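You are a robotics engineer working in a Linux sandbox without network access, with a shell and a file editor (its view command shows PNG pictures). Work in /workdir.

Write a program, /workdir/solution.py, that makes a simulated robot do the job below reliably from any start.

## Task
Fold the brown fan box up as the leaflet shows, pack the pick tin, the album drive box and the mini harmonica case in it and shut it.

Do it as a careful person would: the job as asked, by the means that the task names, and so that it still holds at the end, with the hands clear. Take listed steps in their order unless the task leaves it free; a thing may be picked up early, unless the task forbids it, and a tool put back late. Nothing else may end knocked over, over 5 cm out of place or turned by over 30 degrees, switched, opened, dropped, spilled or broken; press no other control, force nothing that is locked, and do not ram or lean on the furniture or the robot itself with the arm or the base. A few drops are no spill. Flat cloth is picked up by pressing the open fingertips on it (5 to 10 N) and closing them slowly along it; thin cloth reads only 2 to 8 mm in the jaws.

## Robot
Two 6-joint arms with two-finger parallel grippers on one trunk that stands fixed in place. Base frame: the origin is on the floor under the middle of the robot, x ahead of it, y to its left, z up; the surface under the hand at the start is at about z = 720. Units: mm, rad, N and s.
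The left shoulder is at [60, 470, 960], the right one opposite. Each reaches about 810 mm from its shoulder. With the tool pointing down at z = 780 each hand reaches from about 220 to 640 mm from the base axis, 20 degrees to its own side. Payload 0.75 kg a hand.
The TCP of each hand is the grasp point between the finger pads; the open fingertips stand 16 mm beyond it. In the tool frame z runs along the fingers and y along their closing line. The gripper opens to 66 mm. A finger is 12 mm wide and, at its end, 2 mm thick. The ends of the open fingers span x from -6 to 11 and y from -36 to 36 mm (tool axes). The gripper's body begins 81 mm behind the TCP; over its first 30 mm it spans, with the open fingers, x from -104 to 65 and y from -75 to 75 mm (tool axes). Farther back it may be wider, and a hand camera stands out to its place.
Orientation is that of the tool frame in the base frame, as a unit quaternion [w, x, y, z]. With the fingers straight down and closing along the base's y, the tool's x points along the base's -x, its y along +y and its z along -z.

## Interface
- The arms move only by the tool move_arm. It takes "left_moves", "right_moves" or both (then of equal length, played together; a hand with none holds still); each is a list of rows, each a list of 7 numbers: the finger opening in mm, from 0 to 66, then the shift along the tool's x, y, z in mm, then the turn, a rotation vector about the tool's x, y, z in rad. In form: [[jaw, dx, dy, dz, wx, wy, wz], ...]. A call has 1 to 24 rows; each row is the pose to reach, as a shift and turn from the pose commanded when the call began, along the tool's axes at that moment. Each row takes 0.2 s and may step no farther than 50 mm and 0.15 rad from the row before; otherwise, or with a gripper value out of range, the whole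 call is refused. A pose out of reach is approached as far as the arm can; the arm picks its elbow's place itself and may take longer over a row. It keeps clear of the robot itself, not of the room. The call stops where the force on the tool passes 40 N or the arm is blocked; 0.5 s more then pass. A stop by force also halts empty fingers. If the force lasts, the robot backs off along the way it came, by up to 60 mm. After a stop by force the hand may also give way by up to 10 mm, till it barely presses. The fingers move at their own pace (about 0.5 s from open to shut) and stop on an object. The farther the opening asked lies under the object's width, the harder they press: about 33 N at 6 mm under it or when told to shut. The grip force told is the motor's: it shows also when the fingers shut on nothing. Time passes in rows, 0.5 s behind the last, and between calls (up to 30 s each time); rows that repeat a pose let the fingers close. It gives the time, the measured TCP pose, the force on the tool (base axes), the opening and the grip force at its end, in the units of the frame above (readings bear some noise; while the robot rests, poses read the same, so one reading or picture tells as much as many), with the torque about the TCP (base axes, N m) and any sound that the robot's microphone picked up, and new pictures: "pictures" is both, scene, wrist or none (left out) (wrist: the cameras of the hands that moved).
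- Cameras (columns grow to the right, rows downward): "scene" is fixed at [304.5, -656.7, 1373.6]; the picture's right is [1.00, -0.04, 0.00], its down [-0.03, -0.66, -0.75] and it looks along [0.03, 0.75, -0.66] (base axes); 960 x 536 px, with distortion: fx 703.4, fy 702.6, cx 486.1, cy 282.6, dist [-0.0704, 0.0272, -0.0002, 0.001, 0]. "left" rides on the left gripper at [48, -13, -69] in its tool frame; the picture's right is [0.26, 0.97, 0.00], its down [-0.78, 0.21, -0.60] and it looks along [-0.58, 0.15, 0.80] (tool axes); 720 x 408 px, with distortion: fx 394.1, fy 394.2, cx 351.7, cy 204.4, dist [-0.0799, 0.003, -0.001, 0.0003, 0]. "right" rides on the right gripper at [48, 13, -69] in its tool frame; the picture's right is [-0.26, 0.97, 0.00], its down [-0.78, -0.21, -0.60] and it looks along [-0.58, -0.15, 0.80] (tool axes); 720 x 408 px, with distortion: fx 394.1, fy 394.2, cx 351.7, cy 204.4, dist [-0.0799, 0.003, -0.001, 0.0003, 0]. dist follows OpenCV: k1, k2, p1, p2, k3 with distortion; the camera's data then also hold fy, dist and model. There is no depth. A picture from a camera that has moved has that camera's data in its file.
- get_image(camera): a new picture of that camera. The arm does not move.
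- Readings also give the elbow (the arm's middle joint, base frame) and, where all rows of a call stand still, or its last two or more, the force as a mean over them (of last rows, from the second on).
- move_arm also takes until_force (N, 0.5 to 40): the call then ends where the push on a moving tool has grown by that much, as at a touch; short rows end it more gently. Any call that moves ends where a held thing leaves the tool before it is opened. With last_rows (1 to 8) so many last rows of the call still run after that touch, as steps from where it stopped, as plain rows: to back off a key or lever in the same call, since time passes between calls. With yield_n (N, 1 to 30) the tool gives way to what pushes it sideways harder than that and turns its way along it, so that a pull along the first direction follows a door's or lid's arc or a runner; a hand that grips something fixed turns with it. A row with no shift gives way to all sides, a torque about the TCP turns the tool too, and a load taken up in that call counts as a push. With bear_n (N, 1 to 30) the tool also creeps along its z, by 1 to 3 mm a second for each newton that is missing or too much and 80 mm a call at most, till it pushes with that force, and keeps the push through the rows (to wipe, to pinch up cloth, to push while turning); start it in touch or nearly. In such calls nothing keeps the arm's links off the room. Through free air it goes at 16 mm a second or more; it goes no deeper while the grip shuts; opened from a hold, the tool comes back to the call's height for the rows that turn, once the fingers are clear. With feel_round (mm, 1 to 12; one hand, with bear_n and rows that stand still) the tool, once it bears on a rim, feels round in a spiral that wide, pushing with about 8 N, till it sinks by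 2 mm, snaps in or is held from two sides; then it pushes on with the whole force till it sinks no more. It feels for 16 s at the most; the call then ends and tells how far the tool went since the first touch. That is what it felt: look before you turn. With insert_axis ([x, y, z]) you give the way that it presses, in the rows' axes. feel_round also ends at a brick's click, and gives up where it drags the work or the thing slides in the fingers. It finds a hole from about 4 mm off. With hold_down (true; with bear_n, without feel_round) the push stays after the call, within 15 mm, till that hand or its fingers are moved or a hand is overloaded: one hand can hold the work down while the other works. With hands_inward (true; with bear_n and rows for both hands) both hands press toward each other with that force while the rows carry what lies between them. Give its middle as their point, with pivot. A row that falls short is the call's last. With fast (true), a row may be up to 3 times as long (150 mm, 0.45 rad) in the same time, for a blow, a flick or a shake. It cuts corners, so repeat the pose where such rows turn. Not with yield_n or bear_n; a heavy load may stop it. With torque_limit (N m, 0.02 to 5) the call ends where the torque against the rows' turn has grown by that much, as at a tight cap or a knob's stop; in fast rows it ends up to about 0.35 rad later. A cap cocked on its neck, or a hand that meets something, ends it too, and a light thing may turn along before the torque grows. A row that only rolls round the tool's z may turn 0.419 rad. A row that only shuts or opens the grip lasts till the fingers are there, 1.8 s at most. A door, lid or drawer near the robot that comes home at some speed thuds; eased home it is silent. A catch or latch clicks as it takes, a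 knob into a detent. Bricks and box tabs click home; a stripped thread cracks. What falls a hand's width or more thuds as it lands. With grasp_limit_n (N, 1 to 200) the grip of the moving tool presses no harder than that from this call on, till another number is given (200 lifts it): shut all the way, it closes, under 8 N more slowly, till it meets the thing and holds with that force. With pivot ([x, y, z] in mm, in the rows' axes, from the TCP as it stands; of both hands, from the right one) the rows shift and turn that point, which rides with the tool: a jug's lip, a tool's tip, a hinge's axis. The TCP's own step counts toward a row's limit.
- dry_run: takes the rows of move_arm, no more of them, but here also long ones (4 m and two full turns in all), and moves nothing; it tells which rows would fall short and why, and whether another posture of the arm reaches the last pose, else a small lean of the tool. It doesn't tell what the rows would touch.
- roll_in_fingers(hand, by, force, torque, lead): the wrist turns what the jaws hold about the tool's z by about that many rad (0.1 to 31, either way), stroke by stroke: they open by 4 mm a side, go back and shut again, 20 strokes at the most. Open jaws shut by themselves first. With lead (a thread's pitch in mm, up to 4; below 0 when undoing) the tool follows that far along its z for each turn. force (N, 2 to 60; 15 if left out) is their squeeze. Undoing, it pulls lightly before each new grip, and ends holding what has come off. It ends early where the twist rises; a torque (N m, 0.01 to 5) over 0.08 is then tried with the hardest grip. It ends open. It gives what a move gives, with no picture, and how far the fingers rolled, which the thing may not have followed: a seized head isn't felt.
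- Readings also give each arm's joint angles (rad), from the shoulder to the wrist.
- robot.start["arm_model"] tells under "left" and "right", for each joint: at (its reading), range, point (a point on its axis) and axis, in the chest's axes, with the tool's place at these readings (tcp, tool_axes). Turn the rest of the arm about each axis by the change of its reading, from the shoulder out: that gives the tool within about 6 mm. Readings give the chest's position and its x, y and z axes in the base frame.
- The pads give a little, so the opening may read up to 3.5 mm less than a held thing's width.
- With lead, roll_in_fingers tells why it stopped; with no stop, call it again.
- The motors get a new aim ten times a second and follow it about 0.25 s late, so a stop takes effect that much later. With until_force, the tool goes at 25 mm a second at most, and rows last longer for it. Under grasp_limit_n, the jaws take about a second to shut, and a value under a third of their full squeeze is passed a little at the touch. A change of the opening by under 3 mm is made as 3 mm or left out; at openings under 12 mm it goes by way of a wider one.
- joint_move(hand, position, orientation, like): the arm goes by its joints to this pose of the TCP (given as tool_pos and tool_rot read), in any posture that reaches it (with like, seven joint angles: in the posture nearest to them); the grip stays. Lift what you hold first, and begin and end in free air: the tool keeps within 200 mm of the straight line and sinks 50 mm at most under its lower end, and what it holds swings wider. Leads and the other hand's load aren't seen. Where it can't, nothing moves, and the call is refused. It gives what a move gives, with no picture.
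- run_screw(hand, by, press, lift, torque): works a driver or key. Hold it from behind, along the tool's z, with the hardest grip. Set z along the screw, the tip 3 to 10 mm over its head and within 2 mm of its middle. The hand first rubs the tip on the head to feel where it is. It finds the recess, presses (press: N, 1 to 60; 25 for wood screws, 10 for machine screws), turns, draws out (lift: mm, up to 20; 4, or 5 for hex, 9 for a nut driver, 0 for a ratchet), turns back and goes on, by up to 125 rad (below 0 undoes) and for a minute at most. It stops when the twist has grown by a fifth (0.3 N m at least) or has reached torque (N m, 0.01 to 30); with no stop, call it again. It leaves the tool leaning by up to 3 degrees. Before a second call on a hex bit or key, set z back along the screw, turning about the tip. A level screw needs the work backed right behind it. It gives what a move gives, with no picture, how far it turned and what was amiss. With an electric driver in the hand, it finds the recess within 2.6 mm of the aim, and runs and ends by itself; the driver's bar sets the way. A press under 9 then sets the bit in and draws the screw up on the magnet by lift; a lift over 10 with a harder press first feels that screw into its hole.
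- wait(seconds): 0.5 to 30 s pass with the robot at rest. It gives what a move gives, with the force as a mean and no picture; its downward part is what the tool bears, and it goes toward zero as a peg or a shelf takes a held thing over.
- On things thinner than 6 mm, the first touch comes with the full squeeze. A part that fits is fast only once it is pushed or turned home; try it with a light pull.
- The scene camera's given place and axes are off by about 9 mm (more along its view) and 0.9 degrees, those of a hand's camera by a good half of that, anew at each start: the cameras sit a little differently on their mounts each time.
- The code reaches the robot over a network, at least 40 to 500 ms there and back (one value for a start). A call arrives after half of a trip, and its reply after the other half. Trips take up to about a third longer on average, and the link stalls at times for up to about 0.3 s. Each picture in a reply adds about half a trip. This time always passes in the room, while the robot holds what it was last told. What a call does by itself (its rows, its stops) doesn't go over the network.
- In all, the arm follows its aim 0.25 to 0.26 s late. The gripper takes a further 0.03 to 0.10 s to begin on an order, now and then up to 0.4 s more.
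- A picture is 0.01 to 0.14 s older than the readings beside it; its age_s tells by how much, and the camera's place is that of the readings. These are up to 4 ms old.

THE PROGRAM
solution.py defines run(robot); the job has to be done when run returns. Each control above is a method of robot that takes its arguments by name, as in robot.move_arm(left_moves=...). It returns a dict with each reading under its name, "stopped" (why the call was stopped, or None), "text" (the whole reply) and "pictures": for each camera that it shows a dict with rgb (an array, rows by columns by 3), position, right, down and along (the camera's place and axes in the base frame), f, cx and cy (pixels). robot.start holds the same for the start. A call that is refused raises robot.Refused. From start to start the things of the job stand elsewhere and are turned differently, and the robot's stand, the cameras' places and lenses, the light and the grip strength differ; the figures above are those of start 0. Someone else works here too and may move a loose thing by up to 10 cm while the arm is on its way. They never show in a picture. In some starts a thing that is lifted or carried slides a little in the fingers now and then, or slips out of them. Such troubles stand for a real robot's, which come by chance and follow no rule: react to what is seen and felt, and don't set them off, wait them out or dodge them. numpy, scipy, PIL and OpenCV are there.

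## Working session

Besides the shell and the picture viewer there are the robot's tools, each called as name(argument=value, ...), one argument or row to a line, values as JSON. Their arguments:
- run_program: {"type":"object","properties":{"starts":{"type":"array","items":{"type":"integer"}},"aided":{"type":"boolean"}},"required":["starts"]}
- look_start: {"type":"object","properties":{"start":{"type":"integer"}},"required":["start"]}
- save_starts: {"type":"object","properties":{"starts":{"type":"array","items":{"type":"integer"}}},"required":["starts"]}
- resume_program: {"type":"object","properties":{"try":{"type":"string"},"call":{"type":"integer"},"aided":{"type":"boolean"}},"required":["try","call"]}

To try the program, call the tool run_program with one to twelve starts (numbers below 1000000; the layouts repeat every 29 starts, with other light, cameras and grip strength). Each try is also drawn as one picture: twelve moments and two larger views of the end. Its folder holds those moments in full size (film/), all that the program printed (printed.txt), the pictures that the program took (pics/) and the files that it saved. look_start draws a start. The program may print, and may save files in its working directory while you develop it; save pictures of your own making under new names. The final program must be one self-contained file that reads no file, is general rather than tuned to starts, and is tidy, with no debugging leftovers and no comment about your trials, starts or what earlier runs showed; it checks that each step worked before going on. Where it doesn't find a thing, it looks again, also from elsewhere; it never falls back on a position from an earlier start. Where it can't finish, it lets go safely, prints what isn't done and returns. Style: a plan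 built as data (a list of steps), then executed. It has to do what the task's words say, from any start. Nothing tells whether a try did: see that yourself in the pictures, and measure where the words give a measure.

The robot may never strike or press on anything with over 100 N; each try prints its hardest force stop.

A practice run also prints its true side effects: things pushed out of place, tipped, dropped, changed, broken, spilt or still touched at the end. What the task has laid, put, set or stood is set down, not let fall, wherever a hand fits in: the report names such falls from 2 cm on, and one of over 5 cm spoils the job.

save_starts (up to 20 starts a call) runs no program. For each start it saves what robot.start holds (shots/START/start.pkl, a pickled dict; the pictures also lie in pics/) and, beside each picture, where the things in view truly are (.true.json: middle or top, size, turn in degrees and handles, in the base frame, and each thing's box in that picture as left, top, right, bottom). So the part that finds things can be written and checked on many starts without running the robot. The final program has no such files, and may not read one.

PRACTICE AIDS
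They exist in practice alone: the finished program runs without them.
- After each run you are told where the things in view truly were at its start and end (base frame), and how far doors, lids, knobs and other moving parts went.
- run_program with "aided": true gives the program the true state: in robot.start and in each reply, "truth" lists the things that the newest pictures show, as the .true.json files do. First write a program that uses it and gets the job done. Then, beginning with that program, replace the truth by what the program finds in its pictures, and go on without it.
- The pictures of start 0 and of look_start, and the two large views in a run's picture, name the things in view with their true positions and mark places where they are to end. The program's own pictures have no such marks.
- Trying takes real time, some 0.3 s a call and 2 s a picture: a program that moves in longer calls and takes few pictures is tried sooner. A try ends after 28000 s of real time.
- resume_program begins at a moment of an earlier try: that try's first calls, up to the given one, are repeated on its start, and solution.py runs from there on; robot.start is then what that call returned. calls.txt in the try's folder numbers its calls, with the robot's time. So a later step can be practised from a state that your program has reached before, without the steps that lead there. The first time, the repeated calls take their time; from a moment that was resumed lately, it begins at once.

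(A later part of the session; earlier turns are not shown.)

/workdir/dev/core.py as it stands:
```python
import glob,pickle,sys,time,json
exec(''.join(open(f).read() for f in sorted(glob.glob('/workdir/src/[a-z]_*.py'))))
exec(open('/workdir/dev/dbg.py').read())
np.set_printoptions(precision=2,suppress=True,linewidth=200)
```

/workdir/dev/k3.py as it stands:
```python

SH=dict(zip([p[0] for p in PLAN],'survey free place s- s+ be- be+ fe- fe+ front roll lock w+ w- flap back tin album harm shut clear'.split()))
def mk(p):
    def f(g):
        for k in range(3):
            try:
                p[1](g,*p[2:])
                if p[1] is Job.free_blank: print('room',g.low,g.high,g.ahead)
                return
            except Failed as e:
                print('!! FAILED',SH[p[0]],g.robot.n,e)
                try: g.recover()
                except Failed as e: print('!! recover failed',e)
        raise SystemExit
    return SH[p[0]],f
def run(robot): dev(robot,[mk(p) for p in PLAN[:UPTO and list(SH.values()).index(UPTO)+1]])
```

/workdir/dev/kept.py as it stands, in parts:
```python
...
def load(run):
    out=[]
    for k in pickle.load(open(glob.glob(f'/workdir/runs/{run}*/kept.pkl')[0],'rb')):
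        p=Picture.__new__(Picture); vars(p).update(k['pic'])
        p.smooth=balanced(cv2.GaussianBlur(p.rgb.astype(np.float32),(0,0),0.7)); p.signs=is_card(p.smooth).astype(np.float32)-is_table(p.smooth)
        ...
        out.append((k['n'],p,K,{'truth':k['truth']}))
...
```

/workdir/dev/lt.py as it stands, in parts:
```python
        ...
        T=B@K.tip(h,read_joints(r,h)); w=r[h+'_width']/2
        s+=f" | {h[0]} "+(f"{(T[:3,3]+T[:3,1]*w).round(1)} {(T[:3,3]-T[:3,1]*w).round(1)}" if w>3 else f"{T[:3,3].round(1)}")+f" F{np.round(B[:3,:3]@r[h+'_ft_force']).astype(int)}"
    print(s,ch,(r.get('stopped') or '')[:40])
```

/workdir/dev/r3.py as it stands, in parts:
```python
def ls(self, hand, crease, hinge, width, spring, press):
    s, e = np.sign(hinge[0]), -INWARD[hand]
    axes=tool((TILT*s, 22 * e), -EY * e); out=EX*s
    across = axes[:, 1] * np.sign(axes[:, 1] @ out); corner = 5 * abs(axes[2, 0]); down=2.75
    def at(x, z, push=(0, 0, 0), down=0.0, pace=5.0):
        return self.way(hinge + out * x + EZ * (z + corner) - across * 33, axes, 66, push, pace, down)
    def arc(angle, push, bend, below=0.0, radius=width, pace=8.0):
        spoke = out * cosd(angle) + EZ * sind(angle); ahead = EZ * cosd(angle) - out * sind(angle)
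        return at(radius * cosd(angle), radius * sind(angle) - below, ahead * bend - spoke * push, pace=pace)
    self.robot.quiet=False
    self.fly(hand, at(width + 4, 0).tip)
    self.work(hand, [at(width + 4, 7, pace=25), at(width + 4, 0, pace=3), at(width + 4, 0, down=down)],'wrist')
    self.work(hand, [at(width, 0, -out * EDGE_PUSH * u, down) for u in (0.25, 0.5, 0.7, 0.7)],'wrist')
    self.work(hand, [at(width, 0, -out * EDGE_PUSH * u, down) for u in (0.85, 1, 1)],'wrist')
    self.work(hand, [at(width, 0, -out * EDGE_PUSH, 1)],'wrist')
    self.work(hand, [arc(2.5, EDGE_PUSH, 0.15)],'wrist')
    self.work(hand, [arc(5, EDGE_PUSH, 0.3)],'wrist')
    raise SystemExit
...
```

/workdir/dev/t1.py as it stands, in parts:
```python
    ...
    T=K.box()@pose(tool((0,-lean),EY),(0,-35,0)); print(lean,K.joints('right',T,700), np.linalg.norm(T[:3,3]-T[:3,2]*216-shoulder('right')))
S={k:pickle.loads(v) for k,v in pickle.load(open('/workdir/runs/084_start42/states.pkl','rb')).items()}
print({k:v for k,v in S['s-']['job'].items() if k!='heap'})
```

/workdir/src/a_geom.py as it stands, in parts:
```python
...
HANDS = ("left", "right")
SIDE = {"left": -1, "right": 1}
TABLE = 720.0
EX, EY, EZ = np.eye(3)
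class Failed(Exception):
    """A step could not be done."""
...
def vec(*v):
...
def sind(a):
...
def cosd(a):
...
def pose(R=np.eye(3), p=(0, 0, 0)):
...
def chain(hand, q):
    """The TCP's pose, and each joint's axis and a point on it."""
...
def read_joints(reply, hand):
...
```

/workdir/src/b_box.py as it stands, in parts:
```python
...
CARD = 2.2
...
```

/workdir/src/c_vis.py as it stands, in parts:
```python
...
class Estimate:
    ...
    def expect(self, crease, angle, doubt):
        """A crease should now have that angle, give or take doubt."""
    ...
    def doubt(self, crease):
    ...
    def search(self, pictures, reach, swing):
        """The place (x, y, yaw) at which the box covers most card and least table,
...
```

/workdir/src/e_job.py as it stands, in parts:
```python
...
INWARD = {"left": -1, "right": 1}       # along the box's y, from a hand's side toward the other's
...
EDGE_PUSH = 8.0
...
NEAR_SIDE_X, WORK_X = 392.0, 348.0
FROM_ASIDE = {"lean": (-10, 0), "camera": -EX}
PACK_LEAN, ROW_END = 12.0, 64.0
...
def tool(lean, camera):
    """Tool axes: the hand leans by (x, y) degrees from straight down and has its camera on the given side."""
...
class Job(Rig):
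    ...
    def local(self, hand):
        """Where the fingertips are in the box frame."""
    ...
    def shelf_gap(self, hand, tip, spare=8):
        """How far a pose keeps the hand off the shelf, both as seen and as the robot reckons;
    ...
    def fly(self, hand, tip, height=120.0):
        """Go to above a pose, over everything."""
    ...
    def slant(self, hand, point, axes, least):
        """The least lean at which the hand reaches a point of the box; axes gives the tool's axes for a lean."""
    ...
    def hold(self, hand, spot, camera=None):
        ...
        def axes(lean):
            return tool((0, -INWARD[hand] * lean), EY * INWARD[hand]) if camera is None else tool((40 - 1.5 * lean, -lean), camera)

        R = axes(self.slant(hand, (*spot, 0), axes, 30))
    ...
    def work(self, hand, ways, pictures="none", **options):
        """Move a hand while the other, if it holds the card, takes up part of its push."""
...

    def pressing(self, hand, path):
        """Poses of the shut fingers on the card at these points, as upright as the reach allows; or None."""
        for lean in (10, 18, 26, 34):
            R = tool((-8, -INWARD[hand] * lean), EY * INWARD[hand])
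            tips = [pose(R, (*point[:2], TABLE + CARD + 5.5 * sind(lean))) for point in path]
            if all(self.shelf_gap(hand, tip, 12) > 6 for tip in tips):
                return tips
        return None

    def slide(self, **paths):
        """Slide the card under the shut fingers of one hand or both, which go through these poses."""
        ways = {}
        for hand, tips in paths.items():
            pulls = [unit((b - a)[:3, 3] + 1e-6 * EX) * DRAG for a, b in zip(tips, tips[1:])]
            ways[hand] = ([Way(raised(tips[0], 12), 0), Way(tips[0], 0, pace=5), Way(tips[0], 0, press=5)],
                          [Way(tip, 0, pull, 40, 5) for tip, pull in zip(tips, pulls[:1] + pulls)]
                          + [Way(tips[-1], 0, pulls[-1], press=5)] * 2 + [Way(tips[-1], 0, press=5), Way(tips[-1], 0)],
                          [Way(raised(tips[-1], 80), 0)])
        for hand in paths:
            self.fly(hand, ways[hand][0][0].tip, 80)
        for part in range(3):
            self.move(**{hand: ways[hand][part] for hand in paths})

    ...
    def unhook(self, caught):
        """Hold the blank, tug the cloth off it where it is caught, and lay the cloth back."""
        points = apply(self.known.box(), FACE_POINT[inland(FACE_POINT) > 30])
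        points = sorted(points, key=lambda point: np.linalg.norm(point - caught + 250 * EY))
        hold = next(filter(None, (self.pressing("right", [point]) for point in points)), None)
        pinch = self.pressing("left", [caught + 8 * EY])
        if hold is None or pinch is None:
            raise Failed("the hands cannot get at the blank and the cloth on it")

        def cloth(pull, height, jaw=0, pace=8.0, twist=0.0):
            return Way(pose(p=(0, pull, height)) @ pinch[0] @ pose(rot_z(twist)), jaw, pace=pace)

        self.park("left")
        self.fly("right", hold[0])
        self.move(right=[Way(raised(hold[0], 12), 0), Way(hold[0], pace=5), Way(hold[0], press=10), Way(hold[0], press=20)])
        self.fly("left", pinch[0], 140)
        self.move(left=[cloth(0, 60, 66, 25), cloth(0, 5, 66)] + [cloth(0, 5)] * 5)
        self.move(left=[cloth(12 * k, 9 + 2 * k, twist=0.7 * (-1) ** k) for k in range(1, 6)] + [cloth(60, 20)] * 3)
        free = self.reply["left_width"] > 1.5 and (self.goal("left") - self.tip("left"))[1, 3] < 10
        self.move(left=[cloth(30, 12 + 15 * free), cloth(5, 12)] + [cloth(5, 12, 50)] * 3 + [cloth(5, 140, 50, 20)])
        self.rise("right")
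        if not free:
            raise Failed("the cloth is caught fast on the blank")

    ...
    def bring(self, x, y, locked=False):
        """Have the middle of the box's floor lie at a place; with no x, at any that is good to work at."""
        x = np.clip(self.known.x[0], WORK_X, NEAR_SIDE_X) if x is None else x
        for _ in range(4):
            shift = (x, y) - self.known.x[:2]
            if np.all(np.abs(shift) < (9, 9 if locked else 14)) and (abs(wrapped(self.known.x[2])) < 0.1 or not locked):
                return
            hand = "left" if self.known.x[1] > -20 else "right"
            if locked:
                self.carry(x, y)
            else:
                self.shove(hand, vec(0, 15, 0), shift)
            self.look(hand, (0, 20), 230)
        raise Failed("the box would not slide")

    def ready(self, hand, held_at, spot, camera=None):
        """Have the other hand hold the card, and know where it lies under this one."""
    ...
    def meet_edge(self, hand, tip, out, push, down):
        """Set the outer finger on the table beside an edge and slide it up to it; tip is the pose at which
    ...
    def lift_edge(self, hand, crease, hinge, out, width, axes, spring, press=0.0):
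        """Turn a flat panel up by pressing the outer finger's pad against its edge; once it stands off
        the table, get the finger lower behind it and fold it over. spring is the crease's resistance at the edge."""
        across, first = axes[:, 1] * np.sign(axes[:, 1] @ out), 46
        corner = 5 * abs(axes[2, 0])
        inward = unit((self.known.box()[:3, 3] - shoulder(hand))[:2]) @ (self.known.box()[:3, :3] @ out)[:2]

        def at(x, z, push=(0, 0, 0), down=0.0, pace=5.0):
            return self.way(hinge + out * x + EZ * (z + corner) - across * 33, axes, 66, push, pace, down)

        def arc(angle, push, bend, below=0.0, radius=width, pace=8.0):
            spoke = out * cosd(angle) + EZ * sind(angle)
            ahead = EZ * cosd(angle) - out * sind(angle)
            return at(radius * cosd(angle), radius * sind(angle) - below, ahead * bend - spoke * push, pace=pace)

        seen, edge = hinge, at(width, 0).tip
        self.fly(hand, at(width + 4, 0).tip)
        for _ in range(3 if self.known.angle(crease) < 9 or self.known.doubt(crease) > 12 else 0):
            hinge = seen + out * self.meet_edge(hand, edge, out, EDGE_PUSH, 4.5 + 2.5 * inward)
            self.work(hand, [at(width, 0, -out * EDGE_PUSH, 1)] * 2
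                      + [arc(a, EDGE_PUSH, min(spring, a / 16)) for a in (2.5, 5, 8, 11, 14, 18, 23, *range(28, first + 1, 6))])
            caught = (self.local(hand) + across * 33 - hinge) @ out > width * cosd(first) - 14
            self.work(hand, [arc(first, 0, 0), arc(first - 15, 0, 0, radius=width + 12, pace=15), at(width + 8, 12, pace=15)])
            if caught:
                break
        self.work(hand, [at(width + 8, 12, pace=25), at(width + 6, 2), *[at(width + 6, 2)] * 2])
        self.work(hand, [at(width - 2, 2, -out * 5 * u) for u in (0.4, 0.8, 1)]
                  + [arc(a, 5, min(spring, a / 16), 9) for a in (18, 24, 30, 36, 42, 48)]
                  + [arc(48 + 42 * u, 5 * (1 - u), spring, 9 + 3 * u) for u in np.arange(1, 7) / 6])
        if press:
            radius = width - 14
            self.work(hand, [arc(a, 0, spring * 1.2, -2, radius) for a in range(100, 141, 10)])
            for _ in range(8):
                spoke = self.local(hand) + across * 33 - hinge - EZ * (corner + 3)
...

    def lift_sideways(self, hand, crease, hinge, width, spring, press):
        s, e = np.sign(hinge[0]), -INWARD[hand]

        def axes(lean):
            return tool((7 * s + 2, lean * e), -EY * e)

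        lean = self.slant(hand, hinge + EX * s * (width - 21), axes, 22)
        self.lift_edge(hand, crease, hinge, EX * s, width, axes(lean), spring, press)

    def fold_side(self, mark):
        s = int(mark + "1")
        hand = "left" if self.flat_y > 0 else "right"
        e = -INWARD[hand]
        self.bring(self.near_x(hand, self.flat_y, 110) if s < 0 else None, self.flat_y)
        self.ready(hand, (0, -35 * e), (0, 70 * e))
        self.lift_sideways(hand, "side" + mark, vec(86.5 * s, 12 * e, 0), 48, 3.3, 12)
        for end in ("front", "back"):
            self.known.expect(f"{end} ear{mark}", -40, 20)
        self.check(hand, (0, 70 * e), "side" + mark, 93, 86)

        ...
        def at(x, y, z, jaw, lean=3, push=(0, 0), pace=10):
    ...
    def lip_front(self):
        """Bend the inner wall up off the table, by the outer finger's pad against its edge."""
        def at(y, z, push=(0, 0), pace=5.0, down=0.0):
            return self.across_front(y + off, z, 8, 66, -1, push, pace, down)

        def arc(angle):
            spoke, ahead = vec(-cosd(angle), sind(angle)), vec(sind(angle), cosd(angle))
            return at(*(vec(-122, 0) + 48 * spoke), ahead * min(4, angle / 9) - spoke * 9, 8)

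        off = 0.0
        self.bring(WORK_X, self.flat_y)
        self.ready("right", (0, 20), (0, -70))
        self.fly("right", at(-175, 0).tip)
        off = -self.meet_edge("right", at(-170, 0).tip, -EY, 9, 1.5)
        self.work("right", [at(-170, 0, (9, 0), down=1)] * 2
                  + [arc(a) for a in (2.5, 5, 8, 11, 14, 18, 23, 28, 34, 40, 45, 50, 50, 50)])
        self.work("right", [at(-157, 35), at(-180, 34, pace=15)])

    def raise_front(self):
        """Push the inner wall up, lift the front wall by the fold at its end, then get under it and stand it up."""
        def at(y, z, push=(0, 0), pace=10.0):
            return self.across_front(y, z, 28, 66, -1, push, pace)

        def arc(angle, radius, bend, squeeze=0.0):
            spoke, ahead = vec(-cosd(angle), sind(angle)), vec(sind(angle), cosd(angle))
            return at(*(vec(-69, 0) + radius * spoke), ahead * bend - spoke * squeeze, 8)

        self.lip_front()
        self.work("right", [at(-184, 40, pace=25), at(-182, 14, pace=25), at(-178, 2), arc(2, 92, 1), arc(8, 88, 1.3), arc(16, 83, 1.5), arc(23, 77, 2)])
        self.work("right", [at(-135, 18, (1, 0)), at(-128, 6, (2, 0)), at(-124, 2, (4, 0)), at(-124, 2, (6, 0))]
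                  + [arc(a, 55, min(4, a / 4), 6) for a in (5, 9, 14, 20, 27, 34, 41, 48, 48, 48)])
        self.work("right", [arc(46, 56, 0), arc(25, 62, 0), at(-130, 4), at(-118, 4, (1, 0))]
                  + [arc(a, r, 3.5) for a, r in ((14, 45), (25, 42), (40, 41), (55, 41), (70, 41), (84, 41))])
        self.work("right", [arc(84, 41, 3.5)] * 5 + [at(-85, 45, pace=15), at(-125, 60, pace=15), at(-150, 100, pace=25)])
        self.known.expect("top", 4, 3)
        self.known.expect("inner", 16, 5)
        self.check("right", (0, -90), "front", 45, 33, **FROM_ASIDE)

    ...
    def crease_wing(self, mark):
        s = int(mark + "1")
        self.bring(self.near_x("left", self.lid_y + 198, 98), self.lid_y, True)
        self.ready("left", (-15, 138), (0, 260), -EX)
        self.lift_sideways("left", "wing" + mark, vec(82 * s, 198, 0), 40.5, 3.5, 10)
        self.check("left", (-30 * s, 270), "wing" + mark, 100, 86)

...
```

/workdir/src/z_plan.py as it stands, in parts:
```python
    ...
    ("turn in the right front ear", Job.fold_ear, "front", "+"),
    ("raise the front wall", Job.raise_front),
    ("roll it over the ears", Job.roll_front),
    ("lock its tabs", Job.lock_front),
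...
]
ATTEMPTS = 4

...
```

```bash
cd /workdir/dev && cat > t3.py <<'E'
from core import *
import os
# largest force readings per step
for f in sorted(glob.glob('/workdir/runs/084*/log.pkl')+glob.glob('/workdir/runs/072*/log.pkl')):
    S=sorted((pickle.loads(v)['n'],k) for k,v in pickle.load(open(os.path.dirname(f)+'/states.pkl','rb')).items())
    out={}
    for l in pickle.load(open(f,'rb')):
        st=[k for n,k in S if n<l['n']][-1]
        for h in HANDS:
            if h+'_ft_force' not in l['r']: continue
            F=np.linalg.norm(l['r'][h+'_ft_force']); q=read_joints(l['r'],h)
            if F>27 and F>out.get(st+h[0],(0,))[0]: out[st+h[0]]=(round(F),l['n'],round(q[2],2),round(q[4],2))
            if 'limit' in (l['r'].get('stopped') or '') and f'({h}' in l['r']['stopped']: out[st+h[0]+'STOP']=(l['n'],round(q[2],2),round(q[4],2))
    print(f.split('/')[-2],' '.join(f'{k}{tuple(map(float,v))}' for k,v in out.items()).replace('.0,',','))
E
python t3.py; ls ../runs/084_start55; tail -5 ../runs/084_start55/printed.txt
```

```text
072_start1 be-r(28, 157, 1.9, 0.46) be+r(27, 159, 1.9, 0.46)
072_start12 s-r(32, 114, 1.86, 0.42)
072_start13 s-l(31, 161, 1.84, 0.4) frontr(28, 261, 1.32, 0.92)
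072_start16 s-l(27, 137, 1.13, 0.67) rollrSTOP(322, 2, 0.52)
072_start28 fe+l(29, 160, 2.08, 0.42) frontl(29, 169, 2.08, 0.42) frontr(30, 168, 1.2, 0.99) w-lSTOP(287, 2.41, 0.2)
072_start9 s+r(27, 111, 1.01, 0.67) fe+l(27, 189, 2.06, 0.48) frontr(29, 197, 1.25, 0.93) rollr(28, 222, 1.29, 1.0) flapr(29, 316, 0.8, 0.65)
084_start32 s-l(28, 97, 2.2, 0.13) s+rSTOP(117, 1.17, 0.6) s+r(28, 134, 1.2, 0.55) fe-l(27, 168, 1.93, 0.44) frontr(31, 205, 1.35, 0.88) w+l(28, 269, 1.8, 0.73) w-r(28, 283, 0.88, 0.69)
084_start40 placelSTOP(56, 2.17, 0.27) s-l(28, 133, 2.11, 0.2) s+r(28, 173, 1.14, 0.58) fe+l(27, 245, 1.99, 0.46) frontr(29, 253, 1.35, 0.86) frontl(28, 254, 1.99, 0.46) rollr(30, 278, 1.25, 1.0) w+l(28, 319, 1.73, 0.81)
084_start42 placelSTOP(82, 2.35, 0.17)
084_start44 frontr(29, 189, 1.52, 0.81) rollr(28, 214, 1.28, 1.03) w-r(28, 352, 0.92, 0.71)
084_start46 freer(29, 34, 0.93, 0.78) s+r(33, 111, 1.47, 0.49) rollrSTOP(208, 1.39, 0.88) rollr(32, 229, 1.26, 1.01)
084_start55 w-r(29, 328, 1.1, 0.57) w-l(27, 326, 2.25, 0.19) w-lSTOP(334, 2.25, 0.18)
calls.txt
film
film.png
full.txt
kept.pkl
log.pkl
pics
printed.txt
solution.py
states.pkl
!! FAILED w- 304 the wing- stands at 69 degrees
334 l [-83 204   3] e[ 6  6 -1] F[1 2 2] w66 |  box[-20   0] -7 stopped in row 7 (left hand): the force on the tool passed its limit at 40 N (the readings are from after 
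!! FAILED w- 334 the arm was stopped: stopped in row 7 (left hand): the force on the tool passed its limit at 40 N (the readings are from after the stop); the commanded p
== end @ 479
s-=90 be-=90 fe-=90 s+=90 fe+=90 be+=90 inner=95 top=84 front=90 w+=102 w-=102 flap=87 lid=93 back=87
```

```bash
cd /workdir/dev && cat > t4.py <<'E'
from core import *
import os,re
ok=[];bad=[]
for f in sorted(glob.glob('/workdir/runs/*/log.pkl')):
    try: L=pickle.load(open(f,'rb'))
    except Exception: continue
    for l in L:
        t=l['r'].get('text','')
        for h in HANDS:
            if h+'_joint angles' not in l['r']: continue
            q=read_joints(l['r'],h); T,ax,P=chain(h,q); s=vec(1,-SIDE[h],1)
            rec=(f.split('/')[-2],l['n'],h[0],q.round(2).tolist(),(P[2]*s).round().tolist(),(P[3]*s).round().tolist(),(T[:3,3]*s).round().tolist())
            if re.search(h+r" hand out of reach[^\n]*robot's body",t): bad.append(rec)
            elif q[0]>1.1: ok.append(rec)
print('BAD'); [print(*b) for b in bad]
print('OK',len(ok)); seen=set()
for b in sorted(ok,key=lambda b:-b[3][0]):
    k=tuple(np.round(np.array(b[4])/12))
    if k not in seen: seen.add(k); print(*b)
    if len(seen)>16: break
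E
python t4.py
```

```text
Traceback (most recent call last):
  File "/workdir/dev/t4.py", line 8, in <module>
    t=l['r'].get('text','')
      ~^^^^^
TypeError: string indices must be integers, not 'str'
```

```bash
cd /workdir/dev && sed -i "s/    for l in L:/    for l in L:\n        if not isinstance(l,dict) or 'r' not in l: continue/" t4.py && python t4.py
```

```text
BAD
028_start17 29 l [0.96, 0.37, 2.22, 0.66, 0.28, 1.94] [154.0, 336.0, 1218.0] [244.0, 208.0, 962.0] [253.0, 136.0, 776.0]
028_start17 30 l [0.96, 0.38, 2.22, 0.65, 0.28, 1.95] [155.0, 335.0, 1217.0] [244.0, 208.0, 961.0] [252.0, 138.0, 774.0]
039_start17 29 l [1.15, 0.47, 1.96, -0.2, 0.3, 2.93] [137.0, 298.0, 1201.0] [217.0, 120.0, 973.0] [261.0, 52.0, 791.0]
066_start2 285 l [0.71, 0.29, 2.53, 1.61, 0.2, 0.6] [169.0, 377.0, 1230.0] [241.0, 315.0, 945.0] [264.0, 244.0, 760.0]
066_start2 301 l [0.8, 0.23, 2.48, 1.1, 0.19, 1.21] [148.0, 379.0, 1239.0] [236.0, 288.0, 967.0] [259.0, 216.0, 782.0]
066_start2 328 l [0.71, 0.32, 2.52, 1.66, 0.2, 0.57] [174.0, 371.0, 1226.0] [242.0, 312.0, 940.0] [263.0, 242.0, 754.0]
072_start13 94 r [1.19, 0.89, 1.32, -0.08, 0.61, 2.79] [160.0, 219.0, 1103.0] [249.0, -5.0, 924.0] [281.0, -61.0, 735.0]
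084_start40 79 r [1.16, 0.85, 1.36, -0.08, 0.66, 2.78] [165.0, 227.0, 1113.0] [261.0, 7.0, 933.0] [290.0, -38.0, 741.0]
084_start42 70 r [1.16, 0.94, 1.32, 0.35, 0.34, 2.37] [171.0, 216.0, 1090.0] [265.0, 4.0, 899.0] [287.0, -102.0, 732.0]
OK 396
068_start13 75 r [1.42, 0.53, 1.41, 0.06, 0.79, 1.38] [91.0, 270.0, 1189.0] [134.0, -7.0, 1080.0] [137.0, -87.0, 897.0]
068_start13 99 r [1.42, 0.52, 1.43, 0.05, 0.78, 1.39] [90.0, 272.0, 1191.0] [131.0, -3.0, 1080.0] [136.0, -84.0, 897.0]
084_start32 398 r [1.36, 0.44, 1.34, -0.15, 1.29, 1.3] [99.0, 293.0, 1207.0] [161.0, 6.0, 1146.0] [193.0, -3.0, 949.0]
084_start40 452 r [1.36, 0.48, 1.25, -0.13, 1.3, 1.38] [100.0, 282.0, 1198.0] [162.0, -7.0, 1147.0] [191.0, -21.0, 950.0]
068_start2 426 r [1.35, 0.62, 1.04, -0.1, 1.34, 1.32] [108.0, 252.0, 1169.0] [173.0, -39.0, 1142.0] [198.0, -63.0, 946.0]
068_start2 428 r [1.35, 0.62, 1.03, -0.1, 1.35, 1.33] [108.0, 252.0, 1170.0] [173.0, -39.0, 1146.0] [198.0, -63.0, 949.0]
068_start13 77 r [1.33, 0.95, 0.77, -0.07, 1.19, 1.37] [126.0, 200.0, 1087.0] [196.0, -89.0, 1044.0] [220.0, -131.0, 850.0]
068_start7 401 r [1.33, 0.3, 1.58, -0.13, 1.21, 1.41] [95.0, 330.0, 1230.0] [164.0, 52.0, 1140.0] [189.0, 46.0, 942.0]
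084_start55 476 r [1.33, 0.3, 1.53, -0.15, 1.21, 1.38] [96.0, 327.0, 1228.0] [166.0, 47.0, 1150.0] [198.0, 35.0, 953.0]
072_start1 401 r [1.32, 0.2, 1.73, -0.15, 1.15, 1.31] [89.0, 357.0, 1243.0] [158.0, 84.0, 1140.0] [189.0, 77.0, 943.0]
072_start9 203 r [1.3, 0.74, 1.1, -0.14, 1.23, 1.4] [125.0, 233.0, 1143.0] [202.0, -46.0, 1065.0] [232.0, -54.0, 868.0]
068_start2 230 r [1.28, 0.8, 0.95, -0.09, 1.24, 1.27] [134.0, 224.0, 1126.0] [219.0, -59.0, 1071.0] [244.0, -82.0, 875.0]
072_start28 174 r [1.28, 0.76, 1.02, -0.15, 1.31, 1.24] [132.0, 231.0, 1137.0] [216.0, -50.0, 1073.0] [247.0, -52.0, 876.0]
072_start9 408 r [1.28, 0.64, 1.28, -0.14, 1.15, 1.38] [126.0, 254.0, 1166.0] [208.0, -17.0, 1066.0] [237.0, -24.0, 868.0]
072_start12 391 r [1.27, 0.16, 1.73, -0.15, 1.19, 1.35] [92.0, 368.0, 1246.0] [175.0, 95.0, 1153.0] [206.0, 91.0, 956.0]
072_start28 423 r [1.27, 0.66, 1.2, -0.15, 1.23, 1.24] [129.0, 249.0, 1160.0] [215.0, -25.0, 1073.0] [246.0, -26.0, 875.0]
072_start28 424 r [1.27, 0.67, 1.19, -0.16, 1.24, 1.25] [130.0, 248.0, 1158.0] [216.0, -27.0, 1073.0] [247.0, -27.0, 876.0]
```

```bash
cd /workdir && python - <<'E'
p='src/e_job.py'; s=open(p).read()
def rep(a,b):
    global s
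    assert s.count(a)==1,(s.count(a),a)
    s=s.replace(a,b)
rep('''            return tool((0, -INWARD[hand] * lean), EY * INWARD[hand]) if camera is None else tool((40 - 1.5 * lean, -lean), camera)
''','''            return tool((42 - 1.5 * lean, -INWARD[hand] * lean), EY * INWARD[hand] if camera is None else camera)
''')
rep('''    def pressing(self, hand, path):
        """Poses of the shut fingers on the card at these points, as upright as the reach allows; or None."""
        for lean in (10, 18, 26, 34):
            R = tool((-8, -INWARD[hand] * lean), EY * INWARD[hand])
            tips = [pose(R, (*point[:2], TABLE + CARD + 5.5 * sind(lean))) for point in path]
            if all(self.shelf_gap(hand, tip, 12) > 6 for tip in tips):
''','''    def pressing(self, hand, path, leans=PRESS_LEANS):
        """Poses of the shut fingers on the card at these points, with the first lean that is in reach; or None."""
        for ahead, lean in leans:
            R = tool((ahead, -INWARD[hand] * lean), EY * INWARD[hand])
            tips = [pose(R, (*point[:2], TABLE + CARD + 5.5 * sind(lean))) for point in path]
            if all(self.shelf_gap(hand, tip, 12) > 14 for tip in tips):
''')
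rep('''FROM_ASIDE =''','''PRESS_LEANS = (16, 10), (4, 10), (-8, 10), (-8, 18), (-8, 26), (-8, 34)    # fingers that lean back dig in when pushed ahead
TOE_IN = 8.0                            # so that a leaning finger meets an edge with its lowest corner
FROM_ASIDE =''')
rep('''self.pressing("left", [caught + 8 * EY])''','''self.pressing("left", [caught + 8 * EY], PRESS_LEANS[2:])''')
rep('''        seen, edge = hinge, at(width, 0).tip
        self.fly(hand, at(width + 4, 0).tip)
        for _ in range(3 if self.known.angle(crease) < 9 or self.known.doubt(crease) > 12 else 0):
            hinge = seen + out * self.meet_edge(hand, edge, out, EDGE_PUSH, 4.5 + 2.5 * inward)
            self.work(hand, [at(width, 0, -out * EDGE_PUSH, 1)] * 2
                      + [arc(a, EDGE_PUSH, min(spring, a / 16)) for a in (2.5, 5, 8, 11, 14, 18, 23, *range(28, first + 1, 6))])
            caught = (self.local(hand) + across * 33 - hinge) @ out > width * cosd(first) - 14
            self.work(hand, [arc(first, 0, 0), arc(first - 15, 0, 0, radius=width + 12, pace=15), at(width + 8, 12, pace=15)])
            if caught:
                break
''','''        flat = self.known.angle(crease) < 20 or self.known.doubt(crease) > 12
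        self.known.expect(crease, self.known.angle(crease), 25)
        self.fly(hand, at(width + 4, 0).tip)
        if flat:
            hinge = hinge + out * self.meet_edge(hand, at(width, 0).tip, out, EDGE_PUSH, 4.5 + 2.5 * inward)
            self.work(hand, [at(width, 0, -out * EDGE_PUSH, 1)] * 2
                      + [arc(a, EDGE_PUSH, min(spring, a / 16)) for a in (2.5, 5, 8, 11, 14, 18, 23, 28, 34, 40, 46)])
            self.work(hand, [arc(46, 0, 0), arc(31, 0, 0, radius=width + 12, pace=15), at(width + 8, 12, pace=15)])
''')
rep('''        across, first = axes[:, 1] * np.sign(axes[:, 1] @ out), 46
''','''        across = axes[:, 1] * np.sign(axes[:, 1] @ out)
''')
rep('''    def lift_sideways(self, hand, crease, hinge, width, spring, press):''','''    def lift_sideways(self, hand, crease, hinge, width, spring, press, least_lean):''')
rep('''            return tool((7 * s + 2, lean * e), -EY * e)

        lean = self.slant(hand, hinge + EX * s * (width - 21), axes, 22)
''','''            return tool((2 + s * (7 - TOE_IN * np.tan(np.radians(lean))), lean * e), vec(s * sind(TOE_IN), -e, 0))

        lean = self.slant(hand, hinge + EX * s * (width - 21), axes, least_lean)
''')
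rep('''48, 3.3, 12)''','''48, 3.3, 12, 22)''')
rep('''self.lid_y + 198, 98)''','''self.lid_y + 184, 98)''')
rep('''vec(82 * s, 198, 0), 40.5, 3.5, 10)''','''vec(82 * s, 184, 0), 40.5, 3.5, 10, 30)''')
rep('''        self.work("right", [at(-170, 0, (9, 0), down=1)] * 2
                  + [arc(a) for a in (2.5, 5, 8, 11, 14, 18, 23, 28, 34, 40, 45, 50, 50, 50)])
        self.work("right", [at(-157, 35), at(-180, 34, pace=15)])
''','''        self.work("right", [at(-170, 0, (9, 0), down=1)] * 2 + [arc(a) for a in (2.5, 5, 8, 11, 14, 18, 23, 28, 28)])
        for angle in range(33, 64, 5):
            self.work("right", [arc(angle)] * 2)
            _, y, z = self.local("right") - 33 * vec(0, cosd(8), sind(8)) - (0, off - 122, 0)
            if np.arctan2(z, -y) > np.radians(41):
                break
        self.work("right", [at(-157, 33), at(-180, 32, pace=15)])
        if np.hypot(y, z) < 35:
            raise Failed("the finger slipped off the edge")
        self.known.expect("top", 1, 2)
        self.known.expect("inner", 12, 5)
''')
rep('''        self.lip_front()
        self.work("right", [at(-184, 40''','''        self.ready("right", (0, 20), (0, -70))
        self.known.expect("front", self.known.angle("front"), 25)
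        if self.local("right")[2] > 60:
            self.fly("right", at(-184, 40).tip)
        self.work("right", [at(-184, 40''')
open(p,'w').write(s)
p='src/z_plan.py'; s=open(p).read()
rep('''    ("raise the front wall", Job.raise_front),
''','''    ("bend the inner wall up off the table", Job.lip_front),
    ("raise the front wall", Job.raise_front),
''')
rep("ATTEMPTS = 4","ATTEMPTS = 6")
open(p,'w').write(s)
p='dev/k3.py'; s=open(p).read()
rep("fe+ front","fe+ lip front"); rep("range(3)","range(4)")
open(p,'w').write(s)
E
cd dev && time OMP_NUM_THREADS=1 Q=1 python dry.py 3 2>&1 | cut -c1-330
```

```text
26/2 low -164 {'turn in the left front ear': (1, [-98.0, -72.0, 13.0], 372)} 
27/1 low -93 {'pack the pick tin': (1, [-75.0, -143.0, 38.0], 351)} 
real	0m45.616s
user	1m28.262s
sys	0m0.089s
```

```bash
cd /workdir/dev && OMP_NUM_THREADS=1 Q=1 python dry.py 10 "(13,17,16,26)" 2>&1 | cut -c1-330; cd .. && python dev/mk.py k3.py
```

```text
26/2 low -164 {'turn in the left front ear': (1, [-98.0, -72.0, 13.0], 372)} 
```

run_program(
  starts=[42,44,46,33,34,35,37,43,47,48,49,50],
  aided=true,
)

```text
start 42: the program ran to its end; ended at 607 s after 312 calls; force stops 0; side effects: none; picture: runs/085_start42/film.png
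truly, at the start (base frame, mm): brown fan box middle [396.0, 299.0, 722.0], turned 179.0 degrees; pick tin middle [416.0, -125.0, 732.0], turned -74.0 degrees; brown fan box inside top [396.0, 297.0, 723.0], turned 179.0 degrees; album drive box middle [486.0, -99.0, 733.0], turned -69.0 degrees; mini harmonica case middle [551.0, -75.0, 734.0], turned -65.0 degrees; brown fan box lid flap middle [392.0, 34.0, 721.0], turned to 0.0 degrees (shut 90.0, open 0.0); merchandise tray middle [484.0, -100.0, 725.0], turned -70.0 degrees; brown fan box back wall middle [395.0, 205.0, 722.0], turned to 0.2 degrees (shut 90.0, open 0.0); brown fan box lid middle [394.0, 117.0, 721.0], turned to 0.0 degrees (shut 90.0, open 0.0); brown fan box right lid wing middle [294.0, 116.0, 722.0], turned to 0.0 degrees (shut 90.0, open 0.0); brown fan box left back ear middle [505.0, 204.0, 722.0], turned to 0.2 degrees (shut 90.0, open 0.0); brown fan box right back ear middle [285.0, 208.0, 722.0], turned to 0.2 degrees (shut 90.0, open 0.0); brown fan box left side middle [507.0, 297.0, 722.0], turned to -0.0 degrees (shut 90.0, open 0.0); brown fan box right side middle [286.0, 300.0, 722.0], turned to -0.0 degrees (shut 90.0, open 0.0); brown fan box left lid wing middle [494.0, 113.0, 721.0], turned to 0.0 degrees (shut 90.0, open 0.0); brown fan box front wall middle [398.0, 392.0, 722.0], turned to 0.3 degrees (shut 90.0, open 0.0)
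truly, at the end (base frame, mm): brown fan box middle [396.0, 48.0, 722.0], turned 0.0 degrees; pick tin middle [416.0, -125.0, 732.0], turned -74.0 degrees; brown fan box inside top [396.0, 50.0, 723.0], turned 0.0 degrees; album drive box middle [486.0, -100.0, 733.0], turned -69.0 degrees; mini harmonica case middle [551.0, -75.0, 734.0], turned -65.0 degrees; brown fan box wall top middle [396.0, -18.0, 770.0], turned to 81.9 degrees (shut 90.0, open 0.0); brown fan box inner wall middle [396.0, -14.0, 747.0], turned to 97.2 degrees (shut 90.0, open 0.0); brown fan box front wall middle [396.0, -21.0, 746.0], turned to 89.5 degrees (shut 90.0, open 0.0); brown fan box right side middle [482.0, 48.0, 746.0], turned to 91.5 degrees (shut 90.0, open 0.0); brown fan box left side middle [310.0, 49.0, 746.0], turned to 91.1 degrees (shut 90.0, open 0.0); brown fan box right back ear middle [455.0, 117.0, 745.0], turned to 84.4 degrees (shut 90.0, open 0.0); brown fan box left back ear middle [337.0, 115.0, 745.0], turned to 89.2 degrees (shut 90.0, open 0.0); merchandise tray middle [484.0, -100.0, 725.0], turned -70.0 degrees; brown fan box back wall middle [396.0, 142.0, 722.0], turned to -0.1 degrees (shut 90.0, open 0.0); brown fan box lid middle [397.0, 230.0, 722.0], turned to 0.1 degrees (shut 90.0, open 0.0); brown fan box right lid wing middle [497.0, 232.0, 722.0], turned to 0.0 degrees (shut 90.0, open 0.0)
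truly, parts that move: brown fan box lid flap turns from 90 (shut) to 0 (open) degrees: 0 at the start, 0 to 0.7 on the way, 0.5 at the end; brown fan box back wall turns from 90 (shut) to 0 (open) degrees: 0.2 at the start, -1 to 0.4 on the way, -0.1 at the end; brown fan box lid turns from 90 (shut) to 0 (open) degrees: 0 at the start, -0.2 to 0.2 on the way, 0.1 at the end; brown fan box right lid wing turns from 90 (shut) to 0 (open) degrees: 0 at the start, 0 to 1.4 on the way, 0 at the end; brown fan box left back ear turns from 90 (shut) to 0 (open) degrees: 0.2 at the start, -53.5 to 160.7 on the way, 89.2 at the end; brown fan box right back ear turns from 90 (shut) to 0 (open) degrees: 0.2 at the start, -78.5 to 153.4 on the way, 84.4 at the end; brown fan box left side turns from 90 (shut) to 0 (open) degrees: -0 at the start, -0 to 153.1 on the way, 91.1 at the end; brown fan box right side turns from 90 (shut) to 0 (open) degrees: -0 at the start, -0 to 160.8 on the way, 91.5 at the end
room -36.0 465.0 606.0
!! FAILED place 70 the arm was stopped: out of reach
266 r [ -3 -51  17] e[-3  1 -5] F[-1  0  0] w35 | front=90 top=98 fe+=90 stopped in row 8 (right hand): the held thing left the tool; the commanded pose is now the measur
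!! FAILED w+ 288 the right hand cannot reach the box where it lies
!! FAILED w+ 294 the right hand cannot reach the box where it lies
!! FAILED w+ 300 the right hand cannot reach the box where it lies
!! FAILED w+ 306 the right hand cannot reach the box where it lies
!! gave up
w+=0 s-=92 fe-=90 be-=90 s+=92 fe+=90 be+=85 inner=98 top=81 front=90

start 44: the program ran to its end; ended at 849 s after 433 calls; force stops 0; side effects: none; picture: runs/085_start44/film.png
truly, at the start (base frame, mm): brown fan box middle [394.0, 245.0, 721.0], turned -38.0 degrees; pick tin middle [294.0, -181.0, 732.0], turned -101.0 degrees; brown fan box inside top [395.0, 246.0, 723.0], turned -38.0 degrees; album drive box middle [368.0, -189.0, 733.0], turned -96.0 degrees; mini harmonica case middle [437.0, -197.0, 734.0], turned -92.0 degrees; brown fan box front wall middle [336.0, 172.0, 721.0], turned to -0.0 degrees (shut 90.0, open 0.0); brown fan box wall top middle [319.0, 150.0, 721.0], turned to -0.0 degrees (shut 90.0, open 0.0); brown fan box inner wall middle [303.0, 129.0, 721.0], turned to 0.0 degrees (shut 90.0, open 0.0); brown fan box right front ear middle [422.0, 102.0, 721.0], turned to -0.0 degrees (shut 90.0, open 0.0); brown fan box right side middle [481.0, 176.0, 721.0], turned to 0.0 degrees (shut 90.0, open 0.0); brown fan box left front ear middle [249.0, 239.0, 721.0], turned to -0.0 degrees (shut 90.0, open 0.0); brown fan box left side middle [308.0, 314.0, 721.0], turned to 0.0 degrees (shut 90.0, open 0.0); merchandise tray middle [366.0, -189.0, 725.0], turned -97.0 degrees; brown fan box back wall middle [452.0, 318.0, 721.0], turned to -0.0 degrees (shut 90.0, open 0.0); brown fan box right back ear middle [539.0, 249.0, 721.0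], turned to 0.0 degrees (shut 90.0, open 0.0); brown fan box left back ear middle [366.0, 386.0, 721.0], turned to 0.0 degrees (shut 90.0, open 0.0)
truly, at the end (base frame, mm): folded tour t-shirt middle [381.0, -391.0, 772.0], turned -90.0 degrees; folded tour t-shirt middle [377.0, -389.0, 751.0], turned -89.0 degrees; tour t-shirt middle [320.0, 512.0, 757.0], its own corners (two of the hem, then the upper outer ends) [[310.0, 428.0, 722.0], [293.0, 520.0, 722.0], [421.0, 529.0, 721.0], [245.0, 455.0, 721.0]], the middle of its top edge [389.0, 600.0, 727.0], 17% lying open; folded tour t-shirt middle [377.0, -395.0, 730.0], turned -91.0 degrees; merchandise tray middle [366.0, -189.0, 725.0], turned -97.0 degrees; brown fan box wall top middle [349.0, -97.0, 770.0], turned to 84.4 degrees (shut 90.0, open 0.0); brown fan box front wall middle [349.0, -100.0, 746.0], turned to 89.5 degrees (shut 90.0, open 0.0); brown fan box inner wall middle [349.0, -94.0, 747.0], turned to 95.8 degrees (shut 90.0, open 0.0); brown fan box lid flap middle [349.0, -89.0, 751.0], turned to 86.2 degrees (shut 90.0, open 0.0)
truly, parts that move: brown fan box front wall turns from 90 (shut) to 0 (open) degrees: -0 at the start, -0.1 to 90.5 on the way, 89.5 at the end; brown fan box wall top turns from 90 (shut) to 0 (open) degrees: -0 at the start, -0 to 98.9 on the way, 84.4 at the end; brown fan box inner wall turns from 90 (shut) to 0 (open) degrees: 0 at the start, 0 to 109.6 on the way, 95.8 at the end; brown fan box right front ear turns from 90 (shut) to 0 (open) degrees: -0 at the start, -78.1 to 160.5 on the way, 89.6 at the end; brown fan box right side turns from 90 (shut) to 0 (open) degrees: 0 at the start, 0 to 160.7 on the way, 91.2 at the end; brown fan box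 left front ear turns from 90 (shut) to 0 (open) degrees: -0 at the start, -76.8 to 165.9 on the way, 89.6 at the end; brown fan box left side turns from 90 (shut) to 0 (open) degrees: 0 at the start, 0 to 160.3 on the way, 89.7 at the end; brown fan box back wall turns from 90 (shut) to 0 (open) degrees: -0 at the start, -1.6 to 90.5 on the way, 87.4 at the end
room -123.0 405.0 600.0
!! FAILED w+ 263 the wing+ stands at 80 degrees
388 r [  57 -145   82] e[ 109 -149    3] F[-1  0  0] w0 |  min->[  84 -178   14] y-104 stopped in row 7 (right hand): the held thing left the tool; the commanded pose is 
!! FAILED harm 388 the arm was stopped: stopped in row 7 (right hand): the held thing left the tool; the commanded pose is now the measured one
== end @ 433
s-=90 fe-=90 be-=90 s+=92 fe+=90 be+=90 inner=97 top=84 front=90 back=86 w+=103 w-=103 flap=86 lid=92

start 46: the program ran to its end; ended at 952 s after 463 calls; force stops 0; side effects: none; picture: runs/085_start46/film.png
truly, at the start (base frame, mm): brown fan box middle [441.0, 89.0, 722.0], turned 8.0 degrees; pick tin middle [438.0, -224.0, 732.0], turned 85.0 degrees; brown fan box inside top [441.0, 90.0, 723.0], turned 8.0 degrees; album drive box middle [364.0, -223.0, 733.0], turned 89.0 degrees; mini harmonica case middle [294.0, -222.0, 734.0], turned 94.0 degrees; folded tour t-shirt middle [431.0, -441.0, 772.0], turned -90.0 degrees; brown fan box left side middle [332.0, 72.0, 722.0], turned to 0.0 degrees (shut 90.0, open 0.0); merchandise tray middle [366.0, -223.0, 725.0], turned 89.0 degrees; brown fan box left front ear middle [346.0, -21.0, 722.0], turned to -0.0 degrees (shut 90.0, open 0.0); folded tour t-shirt middle [427.0, -439.0, 751.0], turned -89.0 degrees; brown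 fan box left back ear middle [318.0, 164.0, 721.0], turned to 0.0 degrees (shut 90.0, open 0.0); folded tour t-shirt middle [427.0, -445.0, 730.0], turned -91.0 degrees; brown fan box front wall middle [455.0, -4.0, 722.0], turned to -0.0 degrees (shut 90.0, open 0.0); brown fan box back wall middle [428.0, 181.0, 722.0], turned to 0.2 degrees (shut 90.0, open 0.0); brown fan box wall top middle [459.0, -31.0, 722.0], turned to -0.0 degrees (shut 90.0, open 0.0); brown fan box left lid wing middle [315.0, 256.0, 722.0], turned to -0.0 degrees (shut 90.0, open 0.0)
truly, at the end (base frame, mm): brown fan box middle [351.0, -38.0, 721.0], turned 1.0 degrees; pick tin middle [396.0, -32.0, 731.0], turned 91.0 degrees; brown fan box inside top [351.0, -36.0, 723.0], turned 1.0 degrees; album drive box middle [353.0, -32.0, 732.0], turned 95.0 degrees; mini harmonica case middle [307.0, -36.0, 733.0], turned 94.0 degrees; brown fan box lid flap middle [348.0, 109.0, 893.0], turned to 40.4 degrees (shut 90.0, open 0.0); brown fan box right lid wing middle [436.0, 77.0, 825.0], turned to 73.3 degrees (shut 90.0, open 0.0); brown fan box lid middle [348.0, 90.0, 815.0], turned to 20.8 degrees (shut 90.0, open 0.0); folded tour t-shirt middle [431.0, -441.0, 772.0], turned -90.0 degrees; brown fan box left lid wing middle [270.0, 73.0, 825.0], turned to 102.6 degrees (shut 90.0, open 0.0); folded tour t-shirt middle [427.0, -439.0, 751.0], turned -89.0 degrees; brown fan box wall top middle [353.0, -104.0, 770.0], turned to 81.5 degrees (shut 90.0, open 0.0); folded tour t-shirt middle [427.0, -445.0, 730.0], turned -91.0 degrees; brown fan box right back ear middle [410.0, 31.0, 746.0], turned to 86.3 degrees (shut 90.0, open 0.0); brown fan box right side middle [438.0,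 -35.0, 746.0], turned to 88.8 degrees (shut 90.0, open 0.0); brown fan box inner wall middle [353.0, -100.0, 747.0], turned to 97.6 degrees (shut 90.0, open 0.0)
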